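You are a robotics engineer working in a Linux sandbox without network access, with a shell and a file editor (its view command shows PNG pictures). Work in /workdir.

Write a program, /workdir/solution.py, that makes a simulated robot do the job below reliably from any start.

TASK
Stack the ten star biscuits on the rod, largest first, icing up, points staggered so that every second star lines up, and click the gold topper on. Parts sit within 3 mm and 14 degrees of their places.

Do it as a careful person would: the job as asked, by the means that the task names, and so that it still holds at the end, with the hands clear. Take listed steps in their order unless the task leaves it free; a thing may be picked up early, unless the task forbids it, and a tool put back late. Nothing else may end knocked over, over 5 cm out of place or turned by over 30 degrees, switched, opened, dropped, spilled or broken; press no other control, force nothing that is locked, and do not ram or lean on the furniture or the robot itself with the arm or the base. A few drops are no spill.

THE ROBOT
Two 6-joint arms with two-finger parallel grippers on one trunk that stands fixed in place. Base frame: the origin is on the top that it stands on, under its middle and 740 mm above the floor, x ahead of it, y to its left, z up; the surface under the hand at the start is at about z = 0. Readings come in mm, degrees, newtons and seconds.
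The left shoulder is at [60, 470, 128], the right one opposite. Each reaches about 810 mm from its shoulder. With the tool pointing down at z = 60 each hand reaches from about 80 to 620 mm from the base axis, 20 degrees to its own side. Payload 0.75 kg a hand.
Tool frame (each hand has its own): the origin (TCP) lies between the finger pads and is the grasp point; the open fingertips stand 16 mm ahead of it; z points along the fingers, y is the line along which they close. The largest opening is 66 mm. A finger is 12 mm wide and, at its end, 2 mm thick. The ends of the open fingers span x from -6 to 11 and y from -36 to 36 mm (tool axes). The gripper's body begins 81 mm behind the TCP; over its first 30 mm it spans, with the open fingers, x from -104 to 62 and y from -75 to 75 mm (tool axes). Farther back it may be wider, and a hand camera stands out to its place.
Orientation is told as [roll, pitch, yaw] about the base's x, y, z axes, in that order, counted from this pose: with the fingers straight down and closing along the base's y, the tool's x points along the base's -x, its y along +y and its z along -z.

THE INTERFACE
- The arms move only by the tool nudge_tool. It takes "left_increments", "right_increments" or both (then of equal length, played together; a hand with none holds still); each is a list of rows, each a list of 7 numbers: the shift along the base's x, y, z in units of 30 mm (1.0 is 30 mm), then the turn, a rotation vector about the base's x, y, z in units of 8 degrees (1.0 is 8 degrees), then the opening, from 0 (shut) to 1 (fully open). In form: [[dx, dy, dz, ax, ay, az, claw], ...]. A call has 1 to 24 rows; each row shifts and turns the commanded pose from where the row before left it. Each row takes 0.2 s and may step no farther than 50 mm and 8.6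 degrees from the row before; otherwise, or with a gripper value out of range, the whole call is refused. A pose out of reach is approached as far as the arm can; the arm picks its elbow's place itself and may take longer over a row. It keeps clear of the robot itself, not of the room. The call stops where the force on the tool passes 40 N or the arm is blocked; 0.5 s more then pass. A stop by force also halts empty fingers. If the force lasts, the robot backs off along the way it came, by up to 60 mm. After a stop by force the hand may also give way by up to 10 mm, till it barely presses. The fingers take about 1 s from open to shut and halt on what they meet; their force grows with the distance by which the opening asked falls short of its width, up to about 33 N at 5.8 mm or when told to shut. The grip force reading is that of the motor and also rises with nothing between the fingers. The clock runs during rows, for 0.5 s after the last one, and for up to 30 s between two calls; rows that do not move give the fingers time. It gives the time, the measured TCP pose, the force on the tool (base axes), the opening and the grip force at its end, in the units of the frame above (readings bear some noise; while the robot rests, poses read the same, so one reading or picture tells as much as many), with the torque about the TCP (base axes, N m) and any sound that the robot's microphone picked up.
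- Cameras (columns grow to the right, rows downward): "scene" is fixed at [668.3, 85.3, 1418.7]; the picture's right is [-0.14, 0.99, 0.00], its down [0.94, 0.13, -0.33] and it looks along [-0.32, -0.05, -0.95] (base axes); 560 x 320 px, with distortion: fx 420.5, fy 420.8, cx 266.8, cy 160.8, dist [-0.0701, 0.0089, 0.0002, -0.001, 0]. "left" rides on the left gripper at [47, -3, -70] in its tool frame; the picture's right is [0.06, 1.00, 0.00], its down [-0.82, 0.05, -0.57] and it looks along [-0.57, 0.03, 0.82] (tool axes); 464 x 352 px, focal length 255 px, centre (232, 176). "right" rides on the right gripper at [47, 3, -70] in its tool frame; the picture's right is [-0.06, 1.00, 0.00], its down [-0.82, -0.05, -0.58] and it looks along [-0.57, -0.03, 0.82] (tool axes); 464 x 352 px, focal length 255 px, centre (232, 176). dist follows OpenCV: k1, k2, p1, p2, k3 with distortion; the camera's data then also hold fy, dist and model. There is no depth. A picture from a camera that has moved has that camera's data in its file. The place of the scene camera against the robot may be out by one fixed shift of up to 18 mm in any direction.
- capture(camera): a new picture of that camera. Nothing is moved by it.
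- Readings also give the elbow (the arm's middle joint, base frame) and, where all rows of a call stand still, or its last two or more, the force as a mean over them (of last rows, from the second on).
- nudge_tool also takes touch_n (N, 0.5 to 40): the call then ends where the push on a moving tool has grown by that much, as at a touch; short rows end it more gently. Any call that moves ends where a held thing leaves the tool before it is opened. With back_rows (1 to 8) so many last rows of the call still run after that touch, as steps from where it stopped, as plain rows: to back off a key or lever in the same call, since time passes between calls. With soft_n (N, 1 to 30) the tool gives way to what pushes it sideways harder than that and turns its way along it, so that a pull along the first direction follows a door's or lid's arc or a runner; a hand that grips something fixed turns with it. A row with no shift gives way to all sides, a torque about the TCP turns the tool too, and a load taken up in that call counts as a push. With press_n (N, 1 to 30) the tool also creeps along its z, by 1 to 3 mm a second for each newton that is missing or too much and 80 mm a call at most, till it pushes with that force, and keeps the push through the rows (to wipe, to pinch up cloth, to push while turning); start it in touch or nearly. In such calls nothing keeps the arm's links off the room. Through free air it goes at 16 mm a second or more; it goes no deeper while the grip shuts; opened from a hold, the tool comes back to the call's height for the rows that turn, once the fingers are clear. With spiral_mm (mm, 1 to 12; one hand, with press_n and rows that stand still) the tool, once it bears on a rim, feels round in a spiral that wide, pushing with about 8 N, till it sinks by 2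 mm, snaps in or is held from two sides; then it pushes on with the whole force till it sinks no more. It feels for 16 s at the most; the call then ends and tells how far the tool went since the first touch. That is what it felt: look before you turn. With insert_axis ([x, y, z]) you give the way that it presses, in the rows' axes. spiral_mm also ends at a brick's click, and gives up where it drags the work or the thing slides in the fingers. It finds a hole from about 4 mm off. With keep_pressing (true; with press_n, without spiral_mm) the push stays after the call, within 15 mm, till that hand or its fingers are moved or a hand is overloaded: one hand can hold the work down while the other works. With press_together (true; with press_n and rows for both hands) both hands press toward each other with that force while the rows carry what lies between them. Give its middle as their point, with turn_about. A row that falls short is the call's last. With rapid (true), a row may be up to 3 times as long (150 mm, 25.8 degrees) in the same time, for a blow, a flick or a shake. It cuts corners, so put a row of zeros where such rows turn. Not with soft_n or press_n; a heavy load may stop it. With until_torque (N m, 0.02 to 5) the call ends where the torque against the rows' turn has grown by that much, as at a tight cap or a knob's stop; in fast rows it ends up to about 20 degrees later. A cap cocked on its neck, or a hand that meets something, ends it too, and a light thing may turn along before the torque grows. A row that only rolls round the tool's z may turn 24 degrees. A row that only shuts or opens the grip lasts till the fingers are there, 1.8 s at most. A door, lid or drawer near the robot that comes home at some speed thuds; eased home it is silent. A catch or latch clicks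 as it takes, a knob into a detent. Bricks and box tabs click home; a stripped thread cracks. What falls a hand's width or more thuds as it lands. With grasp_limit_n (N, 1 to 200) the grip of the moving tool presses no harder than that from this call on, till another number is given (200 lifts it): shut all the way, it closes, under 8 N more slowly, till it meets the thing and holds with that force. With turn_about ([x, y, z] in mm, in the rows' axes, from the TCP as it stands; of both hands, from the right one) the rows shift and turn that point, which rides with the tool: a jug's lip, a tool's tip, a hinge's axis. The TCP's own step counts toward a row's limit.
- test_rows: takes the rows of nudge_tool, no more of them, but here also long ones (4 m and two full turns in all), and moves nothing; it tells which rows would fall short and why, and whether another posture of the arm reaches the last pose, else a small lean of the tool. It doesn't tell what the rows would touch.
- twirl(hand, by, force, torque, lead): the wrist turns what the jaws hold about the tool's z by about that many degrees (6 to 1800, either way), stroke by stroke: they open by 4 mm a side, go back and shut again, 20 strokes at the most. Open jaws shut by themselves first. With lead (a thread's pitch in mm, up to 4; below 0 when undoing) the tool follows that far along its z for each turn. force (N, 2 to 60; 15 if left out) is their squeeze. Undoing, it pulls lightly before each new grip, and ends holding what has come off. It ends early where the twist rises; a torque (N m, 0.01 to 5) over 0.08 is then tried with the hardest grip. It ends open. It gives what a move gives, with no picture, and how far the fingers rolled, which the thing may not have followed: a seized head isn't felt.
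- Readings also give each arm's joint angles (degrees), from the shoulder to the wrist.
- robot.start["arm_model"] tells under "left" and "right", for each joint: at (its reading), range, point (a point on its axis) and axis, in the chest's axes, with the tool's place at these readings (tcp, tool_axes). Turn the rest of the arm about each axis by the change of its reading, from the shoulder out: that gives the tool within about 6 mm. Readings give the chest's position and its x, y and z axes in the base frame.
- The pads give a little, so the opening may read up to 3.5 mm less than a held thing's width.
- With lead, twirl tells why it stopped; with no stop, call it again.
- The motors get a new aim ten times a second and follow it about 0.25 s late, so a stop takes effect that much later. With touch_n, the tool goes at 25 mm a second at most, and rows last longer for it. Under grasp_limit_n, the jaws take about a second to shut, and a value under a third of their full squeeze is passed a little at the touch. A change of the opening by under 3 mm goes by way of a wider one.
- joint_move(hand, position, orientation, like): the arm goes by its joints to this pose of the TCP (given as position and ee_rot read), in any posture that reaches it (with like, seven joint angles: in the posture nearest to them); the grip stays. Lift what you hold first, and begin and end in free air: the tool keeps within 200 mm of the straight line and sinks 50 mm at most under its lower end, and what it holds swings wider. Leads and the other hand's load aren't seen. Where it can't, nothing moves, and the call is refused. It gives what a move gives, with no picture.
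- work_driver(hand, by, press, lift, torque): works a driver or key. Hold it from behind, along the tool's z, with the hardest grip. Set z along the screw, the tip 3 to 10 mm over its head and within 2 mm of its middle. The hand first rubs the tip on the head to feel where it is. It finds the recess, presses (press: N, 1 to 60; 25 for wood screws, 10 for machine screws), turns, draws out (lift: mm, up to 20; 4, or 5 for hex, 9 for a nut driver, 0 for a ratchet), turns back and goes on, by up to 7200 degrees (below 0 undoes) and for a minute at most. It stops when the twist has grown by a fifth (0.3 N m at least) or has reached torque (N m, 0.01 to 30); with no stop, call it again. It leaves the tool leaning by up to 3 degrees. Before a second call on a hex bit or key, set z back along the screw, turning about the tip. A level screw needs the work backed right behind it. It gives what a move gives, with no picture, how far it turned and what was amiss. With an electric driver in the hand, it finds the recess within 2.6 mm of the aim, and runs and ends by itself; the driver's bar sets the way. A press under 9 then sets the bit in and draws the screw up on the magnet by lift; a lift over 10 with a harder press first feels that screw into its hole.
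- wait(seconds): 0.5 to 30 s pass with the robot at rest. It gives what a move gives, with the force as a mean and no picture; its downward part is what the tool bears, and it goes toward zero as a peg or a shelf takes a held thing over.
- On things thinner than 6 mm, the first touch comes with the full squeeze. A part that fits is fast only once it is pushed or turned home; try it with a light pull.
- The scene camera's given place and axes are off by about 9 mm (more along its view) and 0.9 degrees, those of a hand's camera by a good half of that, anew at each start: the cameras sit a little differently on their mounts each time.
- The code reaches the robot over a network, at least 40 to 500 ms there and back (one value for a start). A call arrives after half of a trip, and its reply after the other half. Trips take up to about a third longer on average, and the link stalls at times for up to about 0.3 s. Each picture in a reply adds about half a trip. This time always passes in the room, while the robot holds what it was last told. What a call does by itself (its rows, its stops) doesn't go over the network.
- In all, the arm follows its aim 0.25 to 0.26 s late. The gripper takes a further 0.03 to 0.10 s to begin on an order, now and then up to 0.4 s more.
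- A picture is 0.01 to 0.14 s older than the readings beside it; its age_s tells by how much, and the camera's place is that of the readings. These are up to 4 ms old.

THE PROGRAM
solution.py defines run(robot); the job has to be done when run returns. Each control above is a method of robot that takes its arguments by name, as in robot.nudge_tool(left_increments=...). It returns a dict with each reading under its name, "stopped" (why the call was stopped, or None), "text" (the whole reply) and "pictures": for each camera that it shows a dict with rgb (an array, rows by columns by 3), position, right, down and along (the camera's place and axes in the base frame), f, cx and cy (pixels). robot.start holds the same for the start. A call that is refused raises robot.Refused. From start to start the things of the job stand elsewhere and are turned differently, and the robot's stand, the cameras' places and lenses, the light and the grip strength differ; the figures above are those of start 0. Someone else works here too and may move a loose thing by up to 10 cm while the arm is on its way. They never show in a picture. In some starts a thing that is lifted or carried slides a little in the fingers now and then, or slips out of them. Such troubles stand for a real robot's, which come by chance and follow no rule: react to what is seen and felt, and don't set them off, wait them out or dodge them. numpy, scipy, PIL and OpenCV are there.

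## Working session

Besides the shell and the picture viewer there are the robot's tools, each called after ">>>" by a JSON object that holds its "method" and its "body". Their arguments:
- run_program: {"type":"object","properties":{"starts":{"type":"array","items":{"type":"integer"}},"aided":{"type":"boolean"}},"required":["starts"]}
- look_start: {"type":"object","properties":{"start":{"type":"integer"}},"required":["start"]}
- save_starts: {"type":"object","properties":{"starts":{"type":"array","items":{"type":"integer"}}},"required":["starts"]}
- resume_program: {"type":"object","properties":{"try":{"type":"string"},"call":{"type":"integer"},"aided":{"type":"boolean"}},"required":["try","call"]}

Start 0 reads:
clock: 0.0
left_position: [342.7, 90.6, 218.9]
left_ee_rot: [0.6, 0.4, -0.1]
left_wrist_force: [-0.5, 0.4, -0.1]
left_moment: [0.02, 0.03, 0.0]
left_gripper_width: 66.0
left_grip_force: 0.1
left_joint angles: [53.3, 24.6, 0.0, 57.2, 0.0, 99.0, 53.2]
left_elbow: [167.7, 325.9, 377.5]
right_position: [327.7, -136.0, 250.4]
right_ee_rot: [-0.6, 0.4, 0.1]
right_wrist_force: [0.5, -0.5, -0.5]
right_moment: [0.05, -0.01, -0.01]
right_gripper_width: 65.7
right_grip_force: 0.1
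right_joint angles: [51.3, 14.8, 0.0, 66.1, 0.0, 99.8, 51.2]
right_elbow: [141.7, -363.7, 404.3]
chest position: [0.1, 0.1, 128.1]
chest axes: [[1.0, 0.0, 0.0], [0.0, 1.0, 0.0], [0.0, 0.0, 1.0]]
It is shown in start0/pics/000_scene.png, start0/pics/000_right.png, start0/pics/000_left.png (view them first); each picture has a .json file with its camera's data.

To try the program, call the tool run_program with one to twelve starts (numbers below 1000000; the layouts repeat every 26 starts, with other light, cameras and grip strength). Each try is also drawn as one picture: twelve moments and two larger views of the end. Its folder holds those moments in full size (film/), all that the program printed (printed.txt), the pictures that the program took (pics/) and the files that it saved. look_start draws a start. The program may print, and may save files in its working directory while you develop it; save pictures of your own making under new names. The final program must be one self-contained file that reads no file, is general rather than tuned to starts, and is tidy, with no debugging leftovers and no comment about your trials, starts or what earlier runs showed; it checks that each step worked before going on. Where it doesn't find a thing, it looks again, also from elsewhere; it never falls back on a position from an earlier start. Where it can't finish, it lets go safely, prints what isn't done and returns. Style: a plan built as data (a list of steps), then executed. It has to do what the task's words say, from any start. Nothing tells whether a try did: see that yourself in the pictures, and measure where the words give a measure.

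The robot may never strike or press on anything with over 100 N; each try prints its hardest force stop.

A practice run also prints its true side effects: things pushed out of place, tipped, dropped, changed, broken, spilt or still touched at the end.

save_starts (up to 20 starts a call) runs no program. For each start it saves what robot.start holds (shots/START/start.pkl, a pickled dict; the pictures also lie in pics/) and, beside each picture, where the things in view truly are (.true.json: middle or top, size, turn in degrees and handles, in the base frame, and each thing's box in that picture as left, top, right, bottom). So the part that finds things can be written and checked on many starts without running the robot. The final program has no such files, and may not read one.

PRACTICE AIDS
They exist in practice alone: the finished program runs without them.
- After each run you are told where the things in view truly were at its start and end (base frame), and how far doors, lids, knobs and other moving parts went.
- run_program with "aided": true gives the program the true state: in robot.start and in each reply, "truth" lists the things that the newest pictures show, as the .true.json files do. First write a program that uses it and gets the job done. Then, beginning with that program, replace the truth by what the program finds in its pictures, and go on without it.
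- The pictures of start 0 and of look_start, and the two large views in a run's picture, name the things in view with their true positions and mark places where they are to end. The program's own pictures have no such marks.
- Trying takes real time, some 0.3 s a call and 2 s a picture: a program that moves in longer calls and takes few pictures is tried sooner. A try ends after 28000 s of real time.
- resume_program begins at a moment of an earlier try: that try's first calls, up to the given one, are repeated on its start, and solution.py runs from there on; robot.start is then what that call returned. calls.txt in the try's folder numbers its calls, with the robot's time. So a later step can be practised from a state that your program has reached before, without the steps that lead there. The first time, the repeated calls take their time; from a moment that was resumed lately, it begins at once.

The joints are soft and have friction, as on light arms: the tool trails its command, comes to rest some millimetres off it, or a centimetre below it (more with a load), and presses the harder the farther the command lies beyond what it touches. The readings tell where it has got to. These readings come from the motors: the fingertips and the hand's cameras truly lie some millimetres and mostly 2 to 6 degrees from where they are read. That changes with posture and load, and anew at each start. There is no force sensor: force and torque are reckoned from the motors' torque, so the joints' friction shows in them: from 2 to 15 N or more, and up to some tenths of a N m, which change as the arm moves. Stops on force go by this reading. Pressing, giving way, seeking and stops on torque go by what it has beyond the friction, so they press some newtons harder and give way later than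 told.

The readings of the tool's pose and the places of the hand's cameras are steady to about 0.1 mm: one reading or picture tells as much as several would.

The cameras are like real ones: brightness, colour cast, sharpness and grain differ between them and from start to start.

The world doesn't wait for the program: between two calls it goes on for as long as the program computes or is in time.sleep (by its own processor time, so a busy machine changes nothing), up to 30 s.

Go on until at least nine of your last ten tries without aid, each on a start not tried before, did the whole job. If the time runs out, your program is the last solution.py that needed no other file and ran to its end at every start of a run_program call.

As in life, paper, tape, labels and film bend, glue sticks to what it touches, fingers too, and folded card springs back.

```bash
cd /workdir; ls -laR . | head -60; cat start0/pics/*.json; python3 -V; nproc; free -g; pip list 2>/dev/null
```

```text
.:
total 16
drwxr-xr-x  4 agent agent 4096 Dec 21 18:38 .
drwxr-xr-x 22 root  root  4096 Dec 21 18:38 ..
drwxr-xr-x  2 agent agent 4096 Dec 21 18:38 pics
drwxr-xr-x  3 agent agent 4096 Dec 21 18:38 start0

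./pics:
total 8
drwxr-xr-x 2 agent agent 4096 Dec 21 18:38 .
drwxr-xr-x 4 agent agent 4096 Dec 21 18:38 ..

./start0:
total 12
drwxr-xr-x 3 agent agent 4096 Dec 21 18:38 .
drwxr-xr-x 4 agent agent 4096 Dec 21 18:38 ..
drwxr-xr-x 2 agent agent 4096 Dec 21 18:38 pics

./start0/pics:
total 648
drwxr-xr-x 2 agent agent   4096 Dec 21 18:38 .
drwxr-xr-x 3 agent agent   4096 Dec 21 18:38 ..
-rw-r--r-- 1 agent agent    192 Jan  1  1970 000_left.json
-rw-r--r-- 1 agent agent 194045 Jan  1  1970 000_left.png
-rw-r--r-- 1 agent agent    198 Jan  1  1970 000_right.json
-rw-r--r-- 1 agent agent 207338 Jan  1  1970 000_right.png
-rw-r--r-- 1 agent agent    273 Jan  1  1970 000_scene.json
-rw-r--r-- 1 agent agent 236320 Jan  1  1970 000_scene.png
{"position": [294.7, 86.1, 288.4], "right": [-0.0569, 0.9984, 0.0113], "down": [0.8211, 0.0403, 0.5693], "along": [0.568, 0.0417, -0.822], "f": 254.6, "cx": 232.0, "cy": 176.0, "age_s": 0.048}{"position": [281.4, -132.3, 320.8], "right": [0.0595, 0.9981, -0.0107], "down": [0.8205, -0.0428, 0.5701], "along": [0.5685, -0.0427, -0.8215], "f": 254.6, "cx": 232.0, "cy": 176.0, "age_s": 0.029}{"position": [668.3, 85.3, 1418.7], "right": [-0.1406, 0.9901, 0.0], "down": [0.9358, 0.1329, -0.3267], "along": [-0.3234, -0.0459, -0.9451], "f": 420.5, "cx": 266.8, "cy": 160.8, "fy": 420.8, "dist": [-0.0701, 0.0089, 0.0002, -0.001, 0], "model": "radial", "age_s": 0.048}Python 3.13.15
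2
               total        used        free      shared  buff/cache   available
Mem:               3           0           3           0           0           3
Swap:              0           0           0
```

View /workdir/start0/pics/000_scene.png

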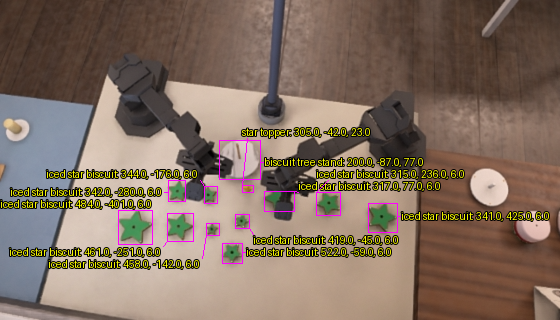

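View /workdir/start0/pics/000_right.png

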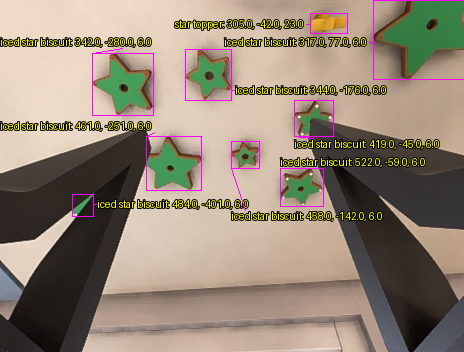

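View /workdir/start0/pics/000_left.png

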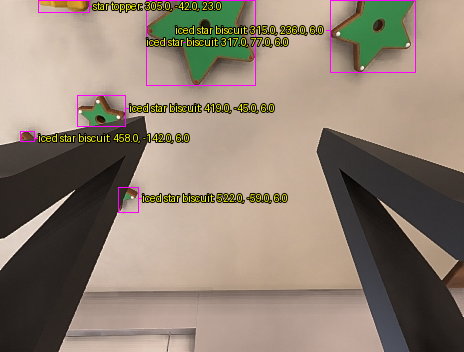

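>>> {"method": "save_starts", "body": {"starts": [0,1,2,3,4,5,6,7,8,9,10,11,12]}}

```text
shots/0: start.pkl, pics/000_scene.true.json, pics/000_right.true.json, pics/000_left.true.json
shots/1: start.pkl, pics/000_scene.true.json, pics/000_right.true.json, pics/000_left.true.json
shots/2: start.pkl, pics/000_scene.true.json, pics/000_right.true.json, pics/000_left.true.json
shots/3: start.pkl, pics/000_scene.true.json, pics/000_right.true.json, pics/000_left.true.json
shots/4: start.pkl, pics/000_scene.true.json, pics/000_right.true.json, pics/000_left.true.json
shots/5: start.pkl, pics/000_scene.true.json, pics/000_right.true.json, pics/000_left.true.json
shots/6: start.pkl, pics/000_scene.true.json, pics/000_right.true.json, pics/000_left.true.json
shots/7: start.pkl, pics/000_scene.true.json, pics/000_right.true.json, pics/000_left.true.json
shots/8: start.pkl, pics/000_scene.true.json, pics/000_right.true.json, pics/000_left.true.json
shots/9: start.pkl, pics/000_scene.true.json, pics/000_right.true.json, pics/000_left.true.json
shots/10: start.pkl, pics/000_scene.true.json, pics/000_right.true.json, pics/000_left.true.json
shots/11: start.pkl, pics/000_scene.true.json, pics/000_right.true.json, pics/000_left.true.json
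shots/12: start.pkl, pics/000_scene.true.json, pics/000_right.true.json, pics/000_left.true.json
```

>>> {"method": "look_start", "body": {"start": 1}}

```text
clock: 0.0
left_position: [315.5, 275.2, 320.7]
left_ee_rot: [0.3, 0.4, -0.1]
left_wrist_force: [-0.4, -0.6, -1.2]
left_moment: [0.0, -0.02, 0.0]
left_gripper_width: 66.2
left_grip_force: 0.1
left_joint angles: [37.3, -4.4, 0.0, 77.1, 0.1, 107.7, 37.2]
left_elbow: [88.6, 445.7, 434.7]
right_position: [395.8, -469.9, 204.9]
right_ee_rot: [0.0, 0.5, 0.2]
right_wrist_force: [0.6, -0.6, -0.4]
right_moment: [0.02, 0.04, -0.03]
right_gripper_width: 65.9
right_grip_force: 0.0
right_joint angles: [0.0, -3.9, 0.0, 99.0, -0.1, 85.4, -0.2]
right_elbow: [97.7, -470.2, 429.5]
chest position: [0.2, -0.0, 128.0]
chest axes: [[1.0, 0.0, 0.0], [0.0, 1.0, 0.0], [0.0, 0.0, 1.0]]
pictures: runs/002_start1/pics/000_scene.png, runs/002_start1/pics/000_right.png, runs/002_start1/pics/000_left.png
```

```bash
cd /workdir; ls -R shots/0; cat shots/0/pics/000_scene.true.json; echo; cat shots/0/pics/000_right.true.json; python3 -c "
import pickle
d=pickle.load(open('shots/0/start.pkl','rb'))
for k,v in d.items():
    if k=='pictures':
        for c,p in v.items(): print(c,{a:(b if a!='rgb' else b.shape) for a,b in p.items()})
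    else: print(k,repr(v))
"; python3 -c "import cv2,scipy,numpy,PIL; print(cv2.__version__,scipy.__version__,numpy.__version__,PIL.__version__)"; python3 -c "import matplotlib"; python3 -c "import torch"
```

```text
shots/0:
pics
start.pkl

shots/0/pics:
000_left.json
000_left.png
000_left.true.json
000_right.json
000_right.png
000_right.true.json
000_scene.json
000_scene.png
000_scene.true.json
{"time_s": 0.0, "things": [{"name": "biscuit tree stand", "centre": [200.0, -87.0, 77.0], "size": [140.0, 140.0, 153.0], "yaw": -86.0, "tilt": 0, "foot_top_z": [0.0, 153.0], "box": [219, 140, 260, 179]}, {"name": "iced star biscuit", "centre": [484.0, -401.0, 6.0], "size": [116.0, 111.0, 12.0], "yaw": 91.0, "tilt": 0, "foot_top_z": [0.0, 12.0], "box": [118, 210, 152, 244]}, {"name": "iced star biscuit", "centre": [317.0, 77.0, 6.0], "size": [107.0, 103.0, 12.0], "yaw": 42.0, "tilt": 0, "foot_top_z": [0.0, 12.0], "box": [264, 191, 294, 211]}, {"name": "iced star biscuit", "centre": [341.0, 425.0, 6.0], "size": [99.0, 95.0, 12.0], "yaw": -68.0, "tilt": 0, "foot_top_z": [0.0, 12.0], "box": [368, 203, 397, 232]}, {"name": "iced star biscuit", "centre": [461.0, -251.0, 6.0], "size": [91.0, 87.0, 12.0], "yaw": 82.0, "tilt": 0, "foot_top_z": [0.0, 12.0], "box": [167, 213, 193, 241]}, {"name": "iced star biscuit", "centre": [315.0, 236.0, 6.0], "size": [82.0, 79.0, 12.0], "yaw": -167.0, "tilt": 0, "foot_top_z": [0.0, 12.0], "box": [316, 192, 340, 215]}, {"name": "iced star biscuit", "centre": [342.0, -280.0, 6.0], "size": [74.0, 71.0, 12.0], "yaw": 93.0, "tilt": 0, "foot_top_z": [0.0, 12.0], "box": [168, 180, 185, 201]}, {"name": "iced star biscuit", "centre": [522.0, -59.0, 6.0], "size": [66.0, 63.0, 12.0], "yaw": 62.0, "tilt": 0, "foot_top_z": [0.0, 12.0], "box": [222, 243, 242, 263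]}, {"name": "iced star biscuit", "centre": [344.0, -176.0, 6.0], "size": [57.0, 55.0, 12.0], "yaw": 177.0, "tilt": 0, "foot_top_z": [0.0, 12.0], "box": [204, 186, 217, 203]}, {"name": "iced star biscuit", "centre": [419.0, -45.0, 6.0], "size": [49.0, 47.0, 12.0], "yaw": -62.0, "tilt": 0, "foot_top_z": [0.0, 12.0], "box": [235, 214, 249, 228]}, {"name": "iced star biscuit", "centre": [458.0, -142.0, 6.0], "size": [41.0, 39.0, 12.0], "yaw": 166.0, "tilt": 0, "foot_top_z": [0.0, 12.0], "box": [206, 223, 219, 235]}, {"name": "star topper", "centre": [305.0, -42.0, 23.0], "size": [35.0, 18.0, 46.0], "yaw": 88.0, "tilt": 0, "foot_top_z": [0.0, 46.0], "box": [242, 185, 253, 192]}]}
{"time_s": 0.0, "things": [{"name": "biscuit tree stand", "centre": [200.0, -87.0, 77.0], "size": [140.0, 140.0, 153.0], "yaw": -86.0, "tilt": 0, "foot_top_z": [0.0, 153.0]}, {"name": "iced star biscuit", "centre": [484.0, -401.0, 6.0], "size": [116.0, 111.0, 12.0], "yaw": 91.0, "tilt": 0, "foot_top_z": [0.0, 12.0], "box": [72, 194, 93, 216]}, {"name": "iced star biscuit", "centre": [317.0, 77.0, 6.0], "size": [107.0, 103.0, 12.0], "yaw": 42.0, "tilt": 0, "foot_top_z": [0.0, 12.0], "box": [373, 0, 464, 79]}, {"name": "iced star biscuit", "centre": [341.0, 425.0, 6.0], "size": [99.0, 95.0, 12.0], "yaw": -68.0, "tilt": 0, "foot_top_z": [0.0, 12.0]}, {"name": "iced star biscuit", "centre": [461.0, -251.0, 6.0], "size": [91.0, 87.0, 12.0], "yaw": 82.0, "tilt": 0, "foot_top_z": [0.0, 12.0], "box": [146, 136, 201, 190]}, {"name": "iced star biscuit", "centre": [315.0, 236.0, 6.0], "size": [82.0, 79.0, 12.0], "yaw": -167.0, "tilt": 0, "foot_top_z": [0.0, 12.0]}, {"name": "iced star biscuit", "centre": [342.0, -280.0, 6.0], "size": [74.0, 71.0, 12.0], "yaw": 93.0, "tilt": 0, "foot_top_z": [0.0, 12.0], "box":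 [92, 53, 153, 115]}, {"name": "iced star biscuit", "centre": [522.0, -59.0, 6.0], "size": [66.0, 63.0, 12.0], "yaw": 62.0, "tilt": 0, "foot_top_z": [0.0, 12.0], "box": [280, 168, 323, 206]}, {"name": "iced star biscuit", "centre": [344.0, -176.0, 6.0], "size": [57.0, 55.0, 12.0], "yaw": 177.0, "tilt": 0, "foot_top_z": [0.0, 12.0], "box": [185, 49, 231, 100]}, {"name": "iced star biscuit", "centre": [419.0, -45.0, 6.0], "size": [49.0, 47.0, 12.0], "yaw": -62.0, "tilt": 0, "foot_top_z": [0.0, 12.0], "box": [294, 100, 333, 136]}, {"name": "iced star biscuit", "centre": [458.0, -142.0, 6.0], "size": [41.0, 39.0, 12.0], "yaw": 166.0, "tilt": 0, "foot_top_z": [0.0, 12.0], "box": [231, 141, 259, 168]}, {"name": "star topper", "centre": [305.0, -42.0, 23.0], "size": [35.0, 18.0, 46.0], "yaw": 88.0, "tilt": 0, "foot_top_z": [0.0, 46.0], "box": [310, 13, 347, 33]}]}stopped None
text 'clock: 0.0\nleft_position: [342.7, 90.6, 218.9]\nleft_ee_rot: [0.6, 0.4, -0.1]\nleft_wrist_force: [-0.5, 0.4, -0.1]\nleft_moment: [0.02, 0.03, 0.0]\nleft_gripper_width: 66.0\nleft_grip_force: 0.1\nleft_joint angles: [53.3, 24.6, 0.0, 57.2, 0.0, 99.0, 53.2]\nleft_elbow: [167.7, 325.9, 377.5]\nright_position: [327.7, -136.0, 250.4]\nright_ee_rot: [-0.6, 0.4, 0.1]\nright_wrist_force: [0.5, -0.5, -0.5]\nright_moment: [0.05, -0.01, -0.01]\nright_gripper_width: 65.7\nright_grip_force: 0.1\nright_joint angles: [51.3, 14.8, 0.0, 66.1, 0.0, 99.8, 51.2]\nright_elbow: [141.7, -363.7, 404.3]\nchest position: [0.1, 0.1, 128.1]\nchest axes: [[1.0, 0.0, 0.0], [0.0, 1.0, 0.0], [0.0, 0.0, 1.0]]'
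clock 0.0
left_position [342.7, 90.6, 218.9]
left_ee_rot [0.6, 0.4, -0.1]
left_wrist_force [-0.5, 0.4, -0.1]
left_moment [0.02, 0.03, 0.0]
left_gripper_width 66.0
left_grip_force 0.1
left_joint angles [53.3, 24.6, 0.0, 57.2, 0.0, 99.0, 53.2]
left_elbow [167.7, 325.9, 377.5]
right_position [327.7, -136.0, 250.4]
right_ee_rot [-0.6, 0.4, 0.1]
right_wrist_force [0.5, -0.5, -0.5]
right_moment [0.05, -0.01, -0.01]
right_gripper_width 65.7
right_grip_force 0.1
right_joint angles [51.3, 14.8, 0.0, 66.1, 0.0, 99.8, 51.2]
right_elbow [141.7, -363.7, 404.3]
chest position [0.1, 0.1, 128.1]
chest axes [[1.0, 0.0, 0.0], [0.0, 1.0, 0.0], [0.0, 0.0, 1.0]]
scene {'position': array([ 668.3,   85.3, 1418.7]), 'right': array([-0.1406,  0.9901,  0.    ]), 'down': array([ 0.9358,  0.1329, -0.3267]), 'along': array([-0.3234, -0.0459, -0.9451]), 'f': 420.5, 'cx': 266.8, 'cy': 160.8, 'fy': 420.8, 'dist': array([-0.0701,  0.0089,  0.0002, -0.001 ,  0.    ]), 'model': 'radial', 'age_s': 0.048, 'rgb': (320, 560, 3)}
right {'position': array([ 281.4, -132.3,  320.8]), 'right': array([ 0.0595,  0.9981, -0.0107]), 'down': array([ 0.8205, -0.0428,  0.5701]), 'along': array([ 0.5685, -0.0427, -0.8215]), 'f': 254.6, 'cx': 232.0, 'cy': 176.0, 'age_s': 0.029, 'rgb': (352, 464, 3)}
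left {'position': array([294.7,  86.1, 288.4]), 'right': array([-0.0569,  0.9984,  0.0113]), 'down': array([0.8211, 0.0403, 0.5693]), 'along': array([ 0.568 ,  0.0417, -0.822 ]), 'f': 254.6, 'cx': 232.0, 'cy': 176.0, 'age_s': 0.048, 'rgb': (352, 464, 3)}
arm_model {'left': {'at': [53.31, 24.65, 0.0, 57.18, 0.03, 98.95, 53.17], 'range': [[-175.0, 175.0], [-104.0, 70.0], [0.0, 0.0], [2.0, 178.0], [-175.0, 175.0], [-105.0, 126.0], [-175.0, 175.0]], 'point': [[60.0, 470.0, -48.0], [60.0, 470.0, 0.0], [60.0, 470.0, 0.0], [167.1, 326.3, 247.9], [285.4, 167.5, 276.3], [344.5, 88.2, 290.5], [343.6, 89.3, 185.8]], 'axis': [[0.0, 0.0, -1.0], [0.8018, 0.5975, 0.0], [0.0, 0.0, 0.0], [0.8018, 0.5975, 0.0], [-0.5915, 0.7937, -0.1421], [0.8019, 0.5975, -0.0005], [0.0086, -0.0107, 0.9999]], 'slides': [False, False, False, False, False, False, False], 'tcp': [342.9, 90.3, 90.8], 'tool_axes': [[-1.0, 0.0016, 0.0078], [0.0017, 0.9999, 0.0107], [-0.0078, 0.0107, -0.9999]]}, 'right': {'at': [51.3, 14.82, 0.0, 66.11, -0.02, 99.8, 51.17], 'range': [[-175.0, 175.0], [-104.0, 70.0], [0.0, 0.0], [2.0, 178.0], [-175.0, 175.0], [-105.0, 126.0], [-175.0, 175.0]], 'point': [[60.0, -470.0, -48.0], [60.0, -470.0, 0.0], [60.0, -470.0, 0.0], [144.0, -365.2, 274.8], [267.5, -211.1, 306.3], [329.2, -134.0, 322.1], [328.4, -135.1, 217.4]], 'axis': [[0.0, 0.0, 1.0], [-0.7804, 0.6253, 0.0], [0.0, 0.0, 0.0], [-0.7804, 0.6253, 0.0], [0.6175, 0.7706, 0.1576], [-0.7804, 0.6253, -0.0003], [-0.0077, -0.0102, -0.9999]], 'slides': [False, False, False, False, False, False, False], 'tcp': [327.8, -136.0, 122.4], 'tool_axes': [[-1.0, -0.0012, 0.0069], [-0.0013, 0.9999, -0.0101], [-0.0069, -0.0102, -0.9999]]}}
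4.12.0 1.16.1 2.3.5 12.3.0Traceback (most recent call last):
  File "<string>", line 1, in <module>
    import matplotlib
ModuleNotFoundError: No module named 'matplotlib'
Traceback (most recent call last):
  File "<string>", line 1, in <module>
    import torch
ModuleNotFoundError: No module named 'torch'
```

View /workdir/runs/002_start1/pics/000_scene.png

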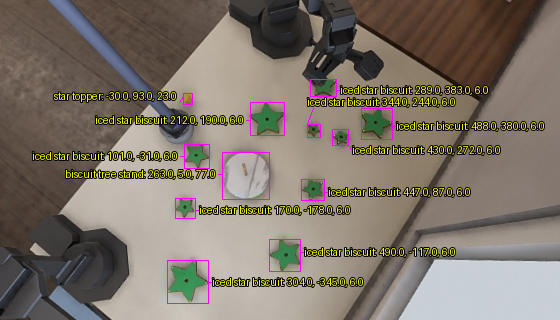

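>>> {"method": "save_starts", "body": {"starts": [13,14,15,16,17,18,19,20,21,22,23,24,25]}}

```text
shots/13: start.pkl, pics/000_scene.true.json, pics/000_right.true.json, pics/000_left.true.json
shots/14: start.pkl, pics/000_scene.true.json, pics/000_right.true.json, pics/000_left.true.json
shots/15: start.pkl, pics/000_scene.true.json, pics/000_right.true.json, pics/000_left.true.json
shots/16: start.pkl, pics/000_scene.true.json, pics/000_right.true.json, pics/000_left.true.json
shots/17: start.pkl, pics/000_scene.true.json, pics/000_right.true.json, pics/000_left.true.json
shots/18: start.pkl, pics/000_scene.true.json, pics/000_right.true.json, pics/000_left.true.json
shots/19: start.pkl, pics/000_scene.true.json, pics/000_right.true.json, pics/000_left.true.json
shots/20: start.pkl, pics/000_scene.true.json, pics/000_right.true.json, pics/000_left.true.json
shots/21: start.pkl, pics/000_scene.true.json, pics/000_right.true.json, pics/000_left.true.json
shots/22: start.pkl, pics/000_scene.true.json, pics/000_right.true.json, pics/000_left.true.json
shots/23: start.pkl, pics/000_scene.true.json, pics/000_right.true.json, pics/000_left.true.json
shots/24: start.pkl, pics/000_scene.true.json, pics/000_right.true.json, pics/000_left.true.json
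shots/25: start.pkl, pics/000_scene.true.json, pics/000_right.true.json, pics/000_left.true.json
```

```bash
cd /workdir; mkdir -p dev tmp; cat > dev/mont.py <<'E'
import pickle,json,cv2,numpy as np
for g in range(3):
    ims=[]
    for s in range(g*9,min(26,g*9+9)):
        d=pickle.load(open(f'shots/{s}/start.pkl','rb'))
        im=d['pictures']['scene']['rgb'][:,:,::-1].copy()
        print(s,im.shape,d['pictures']['scene']['position'],d['pictures']['scene']['f'],d['pictures']['scene'].get('dist'),d['pictures']['left']['f'],d['pictures']['left']['rgb'].shape, d['pictures']['left'].get('dist'))
        im=cv2.resize(im,(560,320))
        cv2.putText(im,str(s),(5,25),0,0.8,(0,0,255),2)
        ims.append(im)
    while len(ims)<9: ims.append(ims[0]*0)
    cv2.imwrite(f'tmp/m{g}.png',np.vstack([np.hstack(ims[i*3:i*3+3]) for i in range(3)]))
for s in range(26):
    t=json.load(open(f'shots/{s}/pics/000_scene.true.json'))['things']
    print(s,' '.join(f"{x['name'][:4]}{x['size'][0]:.0f}x{x['size'][2]:.0f}:({x['centre'][0]:.0f},{x['centre'][1]:.0f})"+('' if 'box' in x else '!')+('' if x['tilt']==0 else f"T{x['tilt']}") for x in t).replace('iced',''))
E
python3 dev/mont.py
```

```text
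0 (320, 560, 3) [ 668.3   85.3 1418.7] 420.5 [-0.0701  0.0089  0.0002 -0.001   0.    ] 254.6 (352, 464, 3) None
1 (320, 560, 3) [ 451.2 -142.1 1161.3] 387.8 [-0.0701  0.0089  0.0002 -0.001   0.    ] 254.6 (352, 464, 3) None
2 (320, 560, 3) [  89.4  130.9 1098.9] 378.9 [-0.0701  0.0089  0.0002 -0.001   0.    ] 254.6 (352, 464, 3) None
3 (320, 560, 3) [ 568.5  346.1 1408.4] 420.5 [-0.0701  0.0089  0.0002 -0.001   0.    ] 254.6 (352, 464, 3) None
4 (320, 560, 3) [ 458.1   11.5 1082.8] 350.6 [-0.0701  0.0089  0.0002 -0.001   0.    ] 254.6 (352, 464, 3) None
5 (320, 560, 3) [ 620.6  -24.8 1440.1] 420.5 [-0.0701  0.0089  0.0002 -0.001   0.    ] 254.6 (352, 464, 3) None
6 (320, 560, 3) [  26.1 -472.8 1344. ] 420.5 [-0.0701  0.0089  0.0002 -0.001   0.    ] 254.6 (352, 464, 3) None
7 (320, 560, 3) [ 242.1 -152.8 1138.3] 333.8 [-0.0701  0.0089  0.0002 -0.001   0.    ] 254.6 (352, 464, 3) None
8 (320, 560, 3) [ 219.2  194.  1010.9] 318.9 [-0.0701  0.0089  0.0002 -0.001   0.    ] 254.6 (352, 464, 3) None
9 (320, 560, 3) [ 325.5  509.6 1310.8] 420.5 [-0.0701  0.0089  0.0002 -0.001   0.    ] 254.6 (352, 464, 3) None
10 (320, 560, 3) [ 676.1  -54.5 1402.1] 420.5 [-0.0701  0.0089  0.0002 -0.001   0.    ] 254.6 (352, 464, 3) None
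11 (320, 560, 3) [ 426.5  171.2 1460.6] 368.4 [-0.0701  0.0089  0.0002 -0.001   0.    ] 254.6 (352, 464, 3) None
12 (320, 560, 3) [ 286.3  350.3 1048.7] 278.3 [-0.0701  0.0089  0.0002 -0.001   0.    ] 254.6 (352, 464, 3) None
13 (320, 560, 3) [ 518.2  304.7 1407.7] 363.8 [-0.0701  0.0089  0.0002 -0.001   0.    ] 254.6 (352, 464, 3) None
14 (320, 560, 3) [ 452.2  -22.5 1072.1] 365.9 [-0.0701  0.0089  0.0002 -0.001   0.    ] 254.6 (352, 464, 3) None
15 (320, 560, 3) [ 673.5   19.  1100.9] 399.4 [-0.0701  0.0089  0.0002 -0.001   0.    ] 254.6 (352, 464, 3) None
16 (320, 560, 3) [  13.9  360.9 1380. ] 420.5 [-0.0701  0.0089  0.0002 -0.001   0.    ] 254.6 (352, 464, 3) None
17 (320, 560, 3) [ 224.3  144.7 1044. ] 319.5 [-0.0701  0.0089  0.0002 -0.001   0.    ] 254.6 (352, 464, 3) None
18 (320, 560, 3) [  -4.3   74.5 1427.3] 420.5 [-0.0701  0.0089  0.0002 -0.001   0.    ] 254.6 (352, 464, 3) None
19 (320, 560, 3) [ 308.1  279.9 1411.3] 411.2 [-0.0701  0.0089  0.0002 -0.001   0.    ] 254.6 (352, 464, 3) None
20 (320, 560, 3) [ 362.  -260.8 1413.1] 420.5 [-0.0701  0.0089  0.0002 -0.001   0.    ] 254.6 (352, 464, 3) None
21 (320, 560, 3) [  83.4 -283.6 1020.8] 349.5 [-0.0701  0.0089  0.0002 -0.001   0.    ] 254.6 (352, 464, 3) None
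22 (320, 560, 3) [ 292.7 -170.8 1052.3] 352.0 [-0.0701  0.0089  0.0002 -0.001   0.    ] 254.6 (352, 464, 3) None
23 (320, 560, 3) [ 160.5  146.4 1395.9] 420.5 [-0.0701  0.0089  0.0002 -0.001   0.    ] 254.6 (352, 464, 3) None
24 (320, 560, 3) [  24.7  -26.1 1064. ] 373.0 [-0.0701  0.0089  0.0002 -0.001   0.    ] 254.6 (352, 464, 3) None
25 (320, 560, 3) [ 461.4  248.  1080.2] 318.2 [-0.0701  0.0089  0.0002 -0.001   0.    ] 254.6 (352, 464, 3) None
0 bisc140x153:(200,-87) 116x12:(484,-401) 107x12:(317,77) 99x12:(341,425) 91x12:(461,-251) 82x12:(315,236) 74x12:(342,-280) 66x12:(522,-59) 57x12:(344,-176) 49x12:(419,-45) 41x12:(458,-142) star35x46:(305,-42)
1 bisc140x153:(263,5) 116x12:(304,-345) 107x12:(212,190) 99x12:(488,380) 91x12:(490,-117) 82x12:(289,383) 74x12:(101,-31) 66x12:(447,87) 57x12:(170,-178) 49x12:(430,272) 41x12:(344,244) star35x46:(-30,93)
2 bisc140x153:(211,-15) 116x12:(237,-341) 107x12:(52,179) 99x12:(514,297) 91x12:(372,14) 82x12:(213,381) 74x12:(134,-210) 66x12:(381,193) 57x12:(409,-222) 49x12:(486,-131) 41x12:(284,163) star35x46:(200,108)
3 bisc140x153:(185,23) 116x12:(116,-271) 107x12:(321,460) 99x12:(446,295) 91x12:(521,-113) 82x12:(265,264) 74x12:(346,-169) 66x12:(512,56) 57x12:(282,-407) 49x12:(400,-65) 41x12:(403,-312) star35x46:(256,-207)
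4 bisc140x153:(210,-28) 116x12:(83,-193) 107x12:(280,143) 99x12:(460,311) 91x12:(486,-70) 82x12:(134,346) 74x12:(333,-356) 66x12:(504,179) 57x12:(196,-241) 49x12:(368,-58) 41x12:(417,77) star35x46:(187,-176)
5 bisc140x153:(198,-62) 116x12:(238,-452) 107x12:(180,109) 99x12:(250,403) 91x12:(510,-118) 82x12:(55,270) 74x12:(370,-141) 66x12:(451,68) 57x12:(438,-290) 49x12:(326,232) 41x12:(319,66) star35x46:(194,-271)
6 bisc140x153:(251,28) 116x12:(39,-306) 107x12:(324,225) 99x12:(501,98) 91x12:(274,-176) 82x12:(177,345) 74x12:(448,-322) 66x12:(406,-105) 57x12:(221,-473) 49x12:(214,220) 41x12:(91,-18) star35x46:(86,180)
7 bisc140x153:(293,105) 116x12:(175,-209) 107x12:(64,208) 99x12:(472,367) 91x12:(530,-104) 82x12:(301,340) 74x12:(347,-61) 66x12:(435,65) 57x12:(348,-167) 49x12:(463,246) 41x12:(567,-201) star35x46:(216,417)
8 bisc140x153:(328,-113) 116x12:(107,-118) 107x12:(335,56) 99x12:(471,122) 91x12:(520,-310) 82x12:(161,260) 74x12:(178,-342) 66x12:(523,-122) 57x12:(310,-317) 49x12:(348,290) 41x12:(487,12) star35x46:(190,93)
9 bisc140x153:(243,57) 116x12:(146,-314) 107x12:(233,239) 99x12:(437,276) 91x12:(390,-49) 82x12:(259,400) 74x12:(118,-82) 66x12:(261,-142) 57x12:(444,-223) 49x12:(396,47) 41x12:(131,-200) star35x46:(86,151)
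10 bisc140x153:(264,-29) 116x12:(53,-279) 107x12:(182,195) 99x12:(417,314) 91x12:(470,-211) 82x12:(224,342) 74x12:(550,-20) 66x12:(396,-34) 57x12:(376,-326) 49x12:(378,99) 41x12:(279,-170) star35x46:(248,-230)
11 bisc140x153:(260,40) 116x12:(311,-359) 107x12:(252,220) 99x12:(403,435) 91x12:(530,-73) 82x12:(488,212) 74x12:(281,-198) 66x12:(469,92) 57x12:(69,-147) 49x12:(392,204) 41x12:(456,-269) star35x46:(572,205)
12 bisc140x153:(196,-40) 116x12:(108,-319) 107x12:(189,143) 99x12:(367,387) 91x12:(288,-203) 82x12:(189,354) 74x12:(292,-375) 66x12:(431,28) 57x12:(348,-83) 49x12:(461,230) 41x12:(434,-116) star35x46:(85,157)
13 bisc140x153:(238,-64) 116x12:(275,-454) 107x12:(294,147) 99x12:(513,254) 91x12:(395,-173) 82x12:(430,106) 74x12:(132,-249) 66x12:(603,-101) 57x12:(420,-285) 49x12:(229,292) 41x12:(421,21) star35x46:(380,354)
14 bisc140x153:(268,-31) 116x12:(309,-296) 107x12:(239,168) 99x12:(407,214) 91x12:(149,-201) 82x12:(141,303) 74x12:(460,-390) 66x12:(519,21) 57x12:(517,-148) 49x12:(293,392) 41x12:(618,58) star35x46:(108,196)
15 bisc140x153:(286,33) 116x12:(156,-303) 107x12:(280,251) 99x12:(481,360) 91x12:(527,-83) 82x12:(221,494) 74x12:(324,-170) 66x12:(601,157) 57x12:(422,-250) 49x12:(419,162) 41x12:(496,63) star35x46:(71,188)
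16 bisc140x153:(290,-25) 116x12:(254,-463) 107x12:(107,146) 99x12:(373,383) 91x12:(405,-217) 82x12:(597,140) 74x12:(255,-274) 66x12:(416,112) 57x12:(146,-257) 49x12:(417,-20) 41x12:(512,-265) star35x46:(303,163)
17 bisc140x153:(257,-20) 116x12:(242,-345) 107x12:(78,125) 99x12:(340,285) 91x12:(497,-157) 82x12:(291,137) 74x12:(266,-216) 66x12:(515,-12) 57x12:(486,-430) 49x12:(411,42) 41x12:(389,-26) star35x46:(103,-45)
18 bisc140x153:(261,-4) 116x12:(57,-295) 107x12:(198,161) 99x12:(370,377) 91x12:(296,-157) 82x12:(153,345) 74x12:(249,-354) 66x12:(510,107) 57x12:(349,-434) 49x12:(382,153) 41x12:(405,-204)! star35x46:(110,-54)
19 bisc140x153:(269,73) 116x12:(34,-227) 107x12:(285,259) 99x12:(464,170) 91x12:(379,-106) 82x12:(275,416) 74x12:(229,-121) 66x12:(447,28) 57x12:(134,-349) 49x12:(400,415) 41x12:(294,-257) star35x46:(429,306)
20 bisc140x153:(276,-72) 116x12:(235,-418) 107x12:(279,118) 99x12:(496,212) 91x12:(508,-163) 82x12:(247,290) 74x12:(238,-255) 66x12:(577,-11) 57x12:(504,-311) 49x12:(468,100) 41x12:(406,-35) star35x46:(163,63)
21 bisc140x153:(302,-60) 116x12:(588,-368) 107x12:(295,146) 99x12:(545,198) 91x12:(217,-266) 82x12:(123,343) 74x12:(440,-190) 66x12:(427,157) 57x12:(393,-389) 49x12:(253,280) star35x46:(95,10)
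22 bisc140x153:(174,16) 116x12:(90,-309) 107x12:(70,186) 99x12:(364,354) 91x12:(446,-218) 82x12:(158,321) 74x12:(223,-180) 66x12:(475,199) 57x12:(409,-114) 49x12:(232,178) 41x12:(301,-280) star35x46:(297,99)
23 bisc140x153:(254,-110) 116x12:(274,-430) 107x12:(346,93) 99x12:(594,33) 91x12:(519,-341) 82x12:(182,280) 74x12:(212,-260) 66x12:(606,-129) 57x12:(367,-286) 49x12:(454,240) 41x12:(403,-200) star35x46:(390,250)
24 bisc140x153:(247,-31) 116x12:(234,-342) 107x12:(312,157) 99x12:(336,326) 91x12:(416,-222) 82x12:(141,296) 74x12:(176,-177) 66x12:(407,41) 57x12:(512,83) 49x12:(91,73) 41x12:(366,-42) star35x46:(-20,107)
25 bisc140x153:(165,78) 116x12:(34,-299) 107x12:(172,261) 99x12:(376,371) 91x12:(297,-123) 82x12:(204,504) 74x12:(106,-165) 66x12:(414,254) 57x12:(241,-265) 49x12:(449,-67) 41x12:(324,53) star35x46:(298,160)
```

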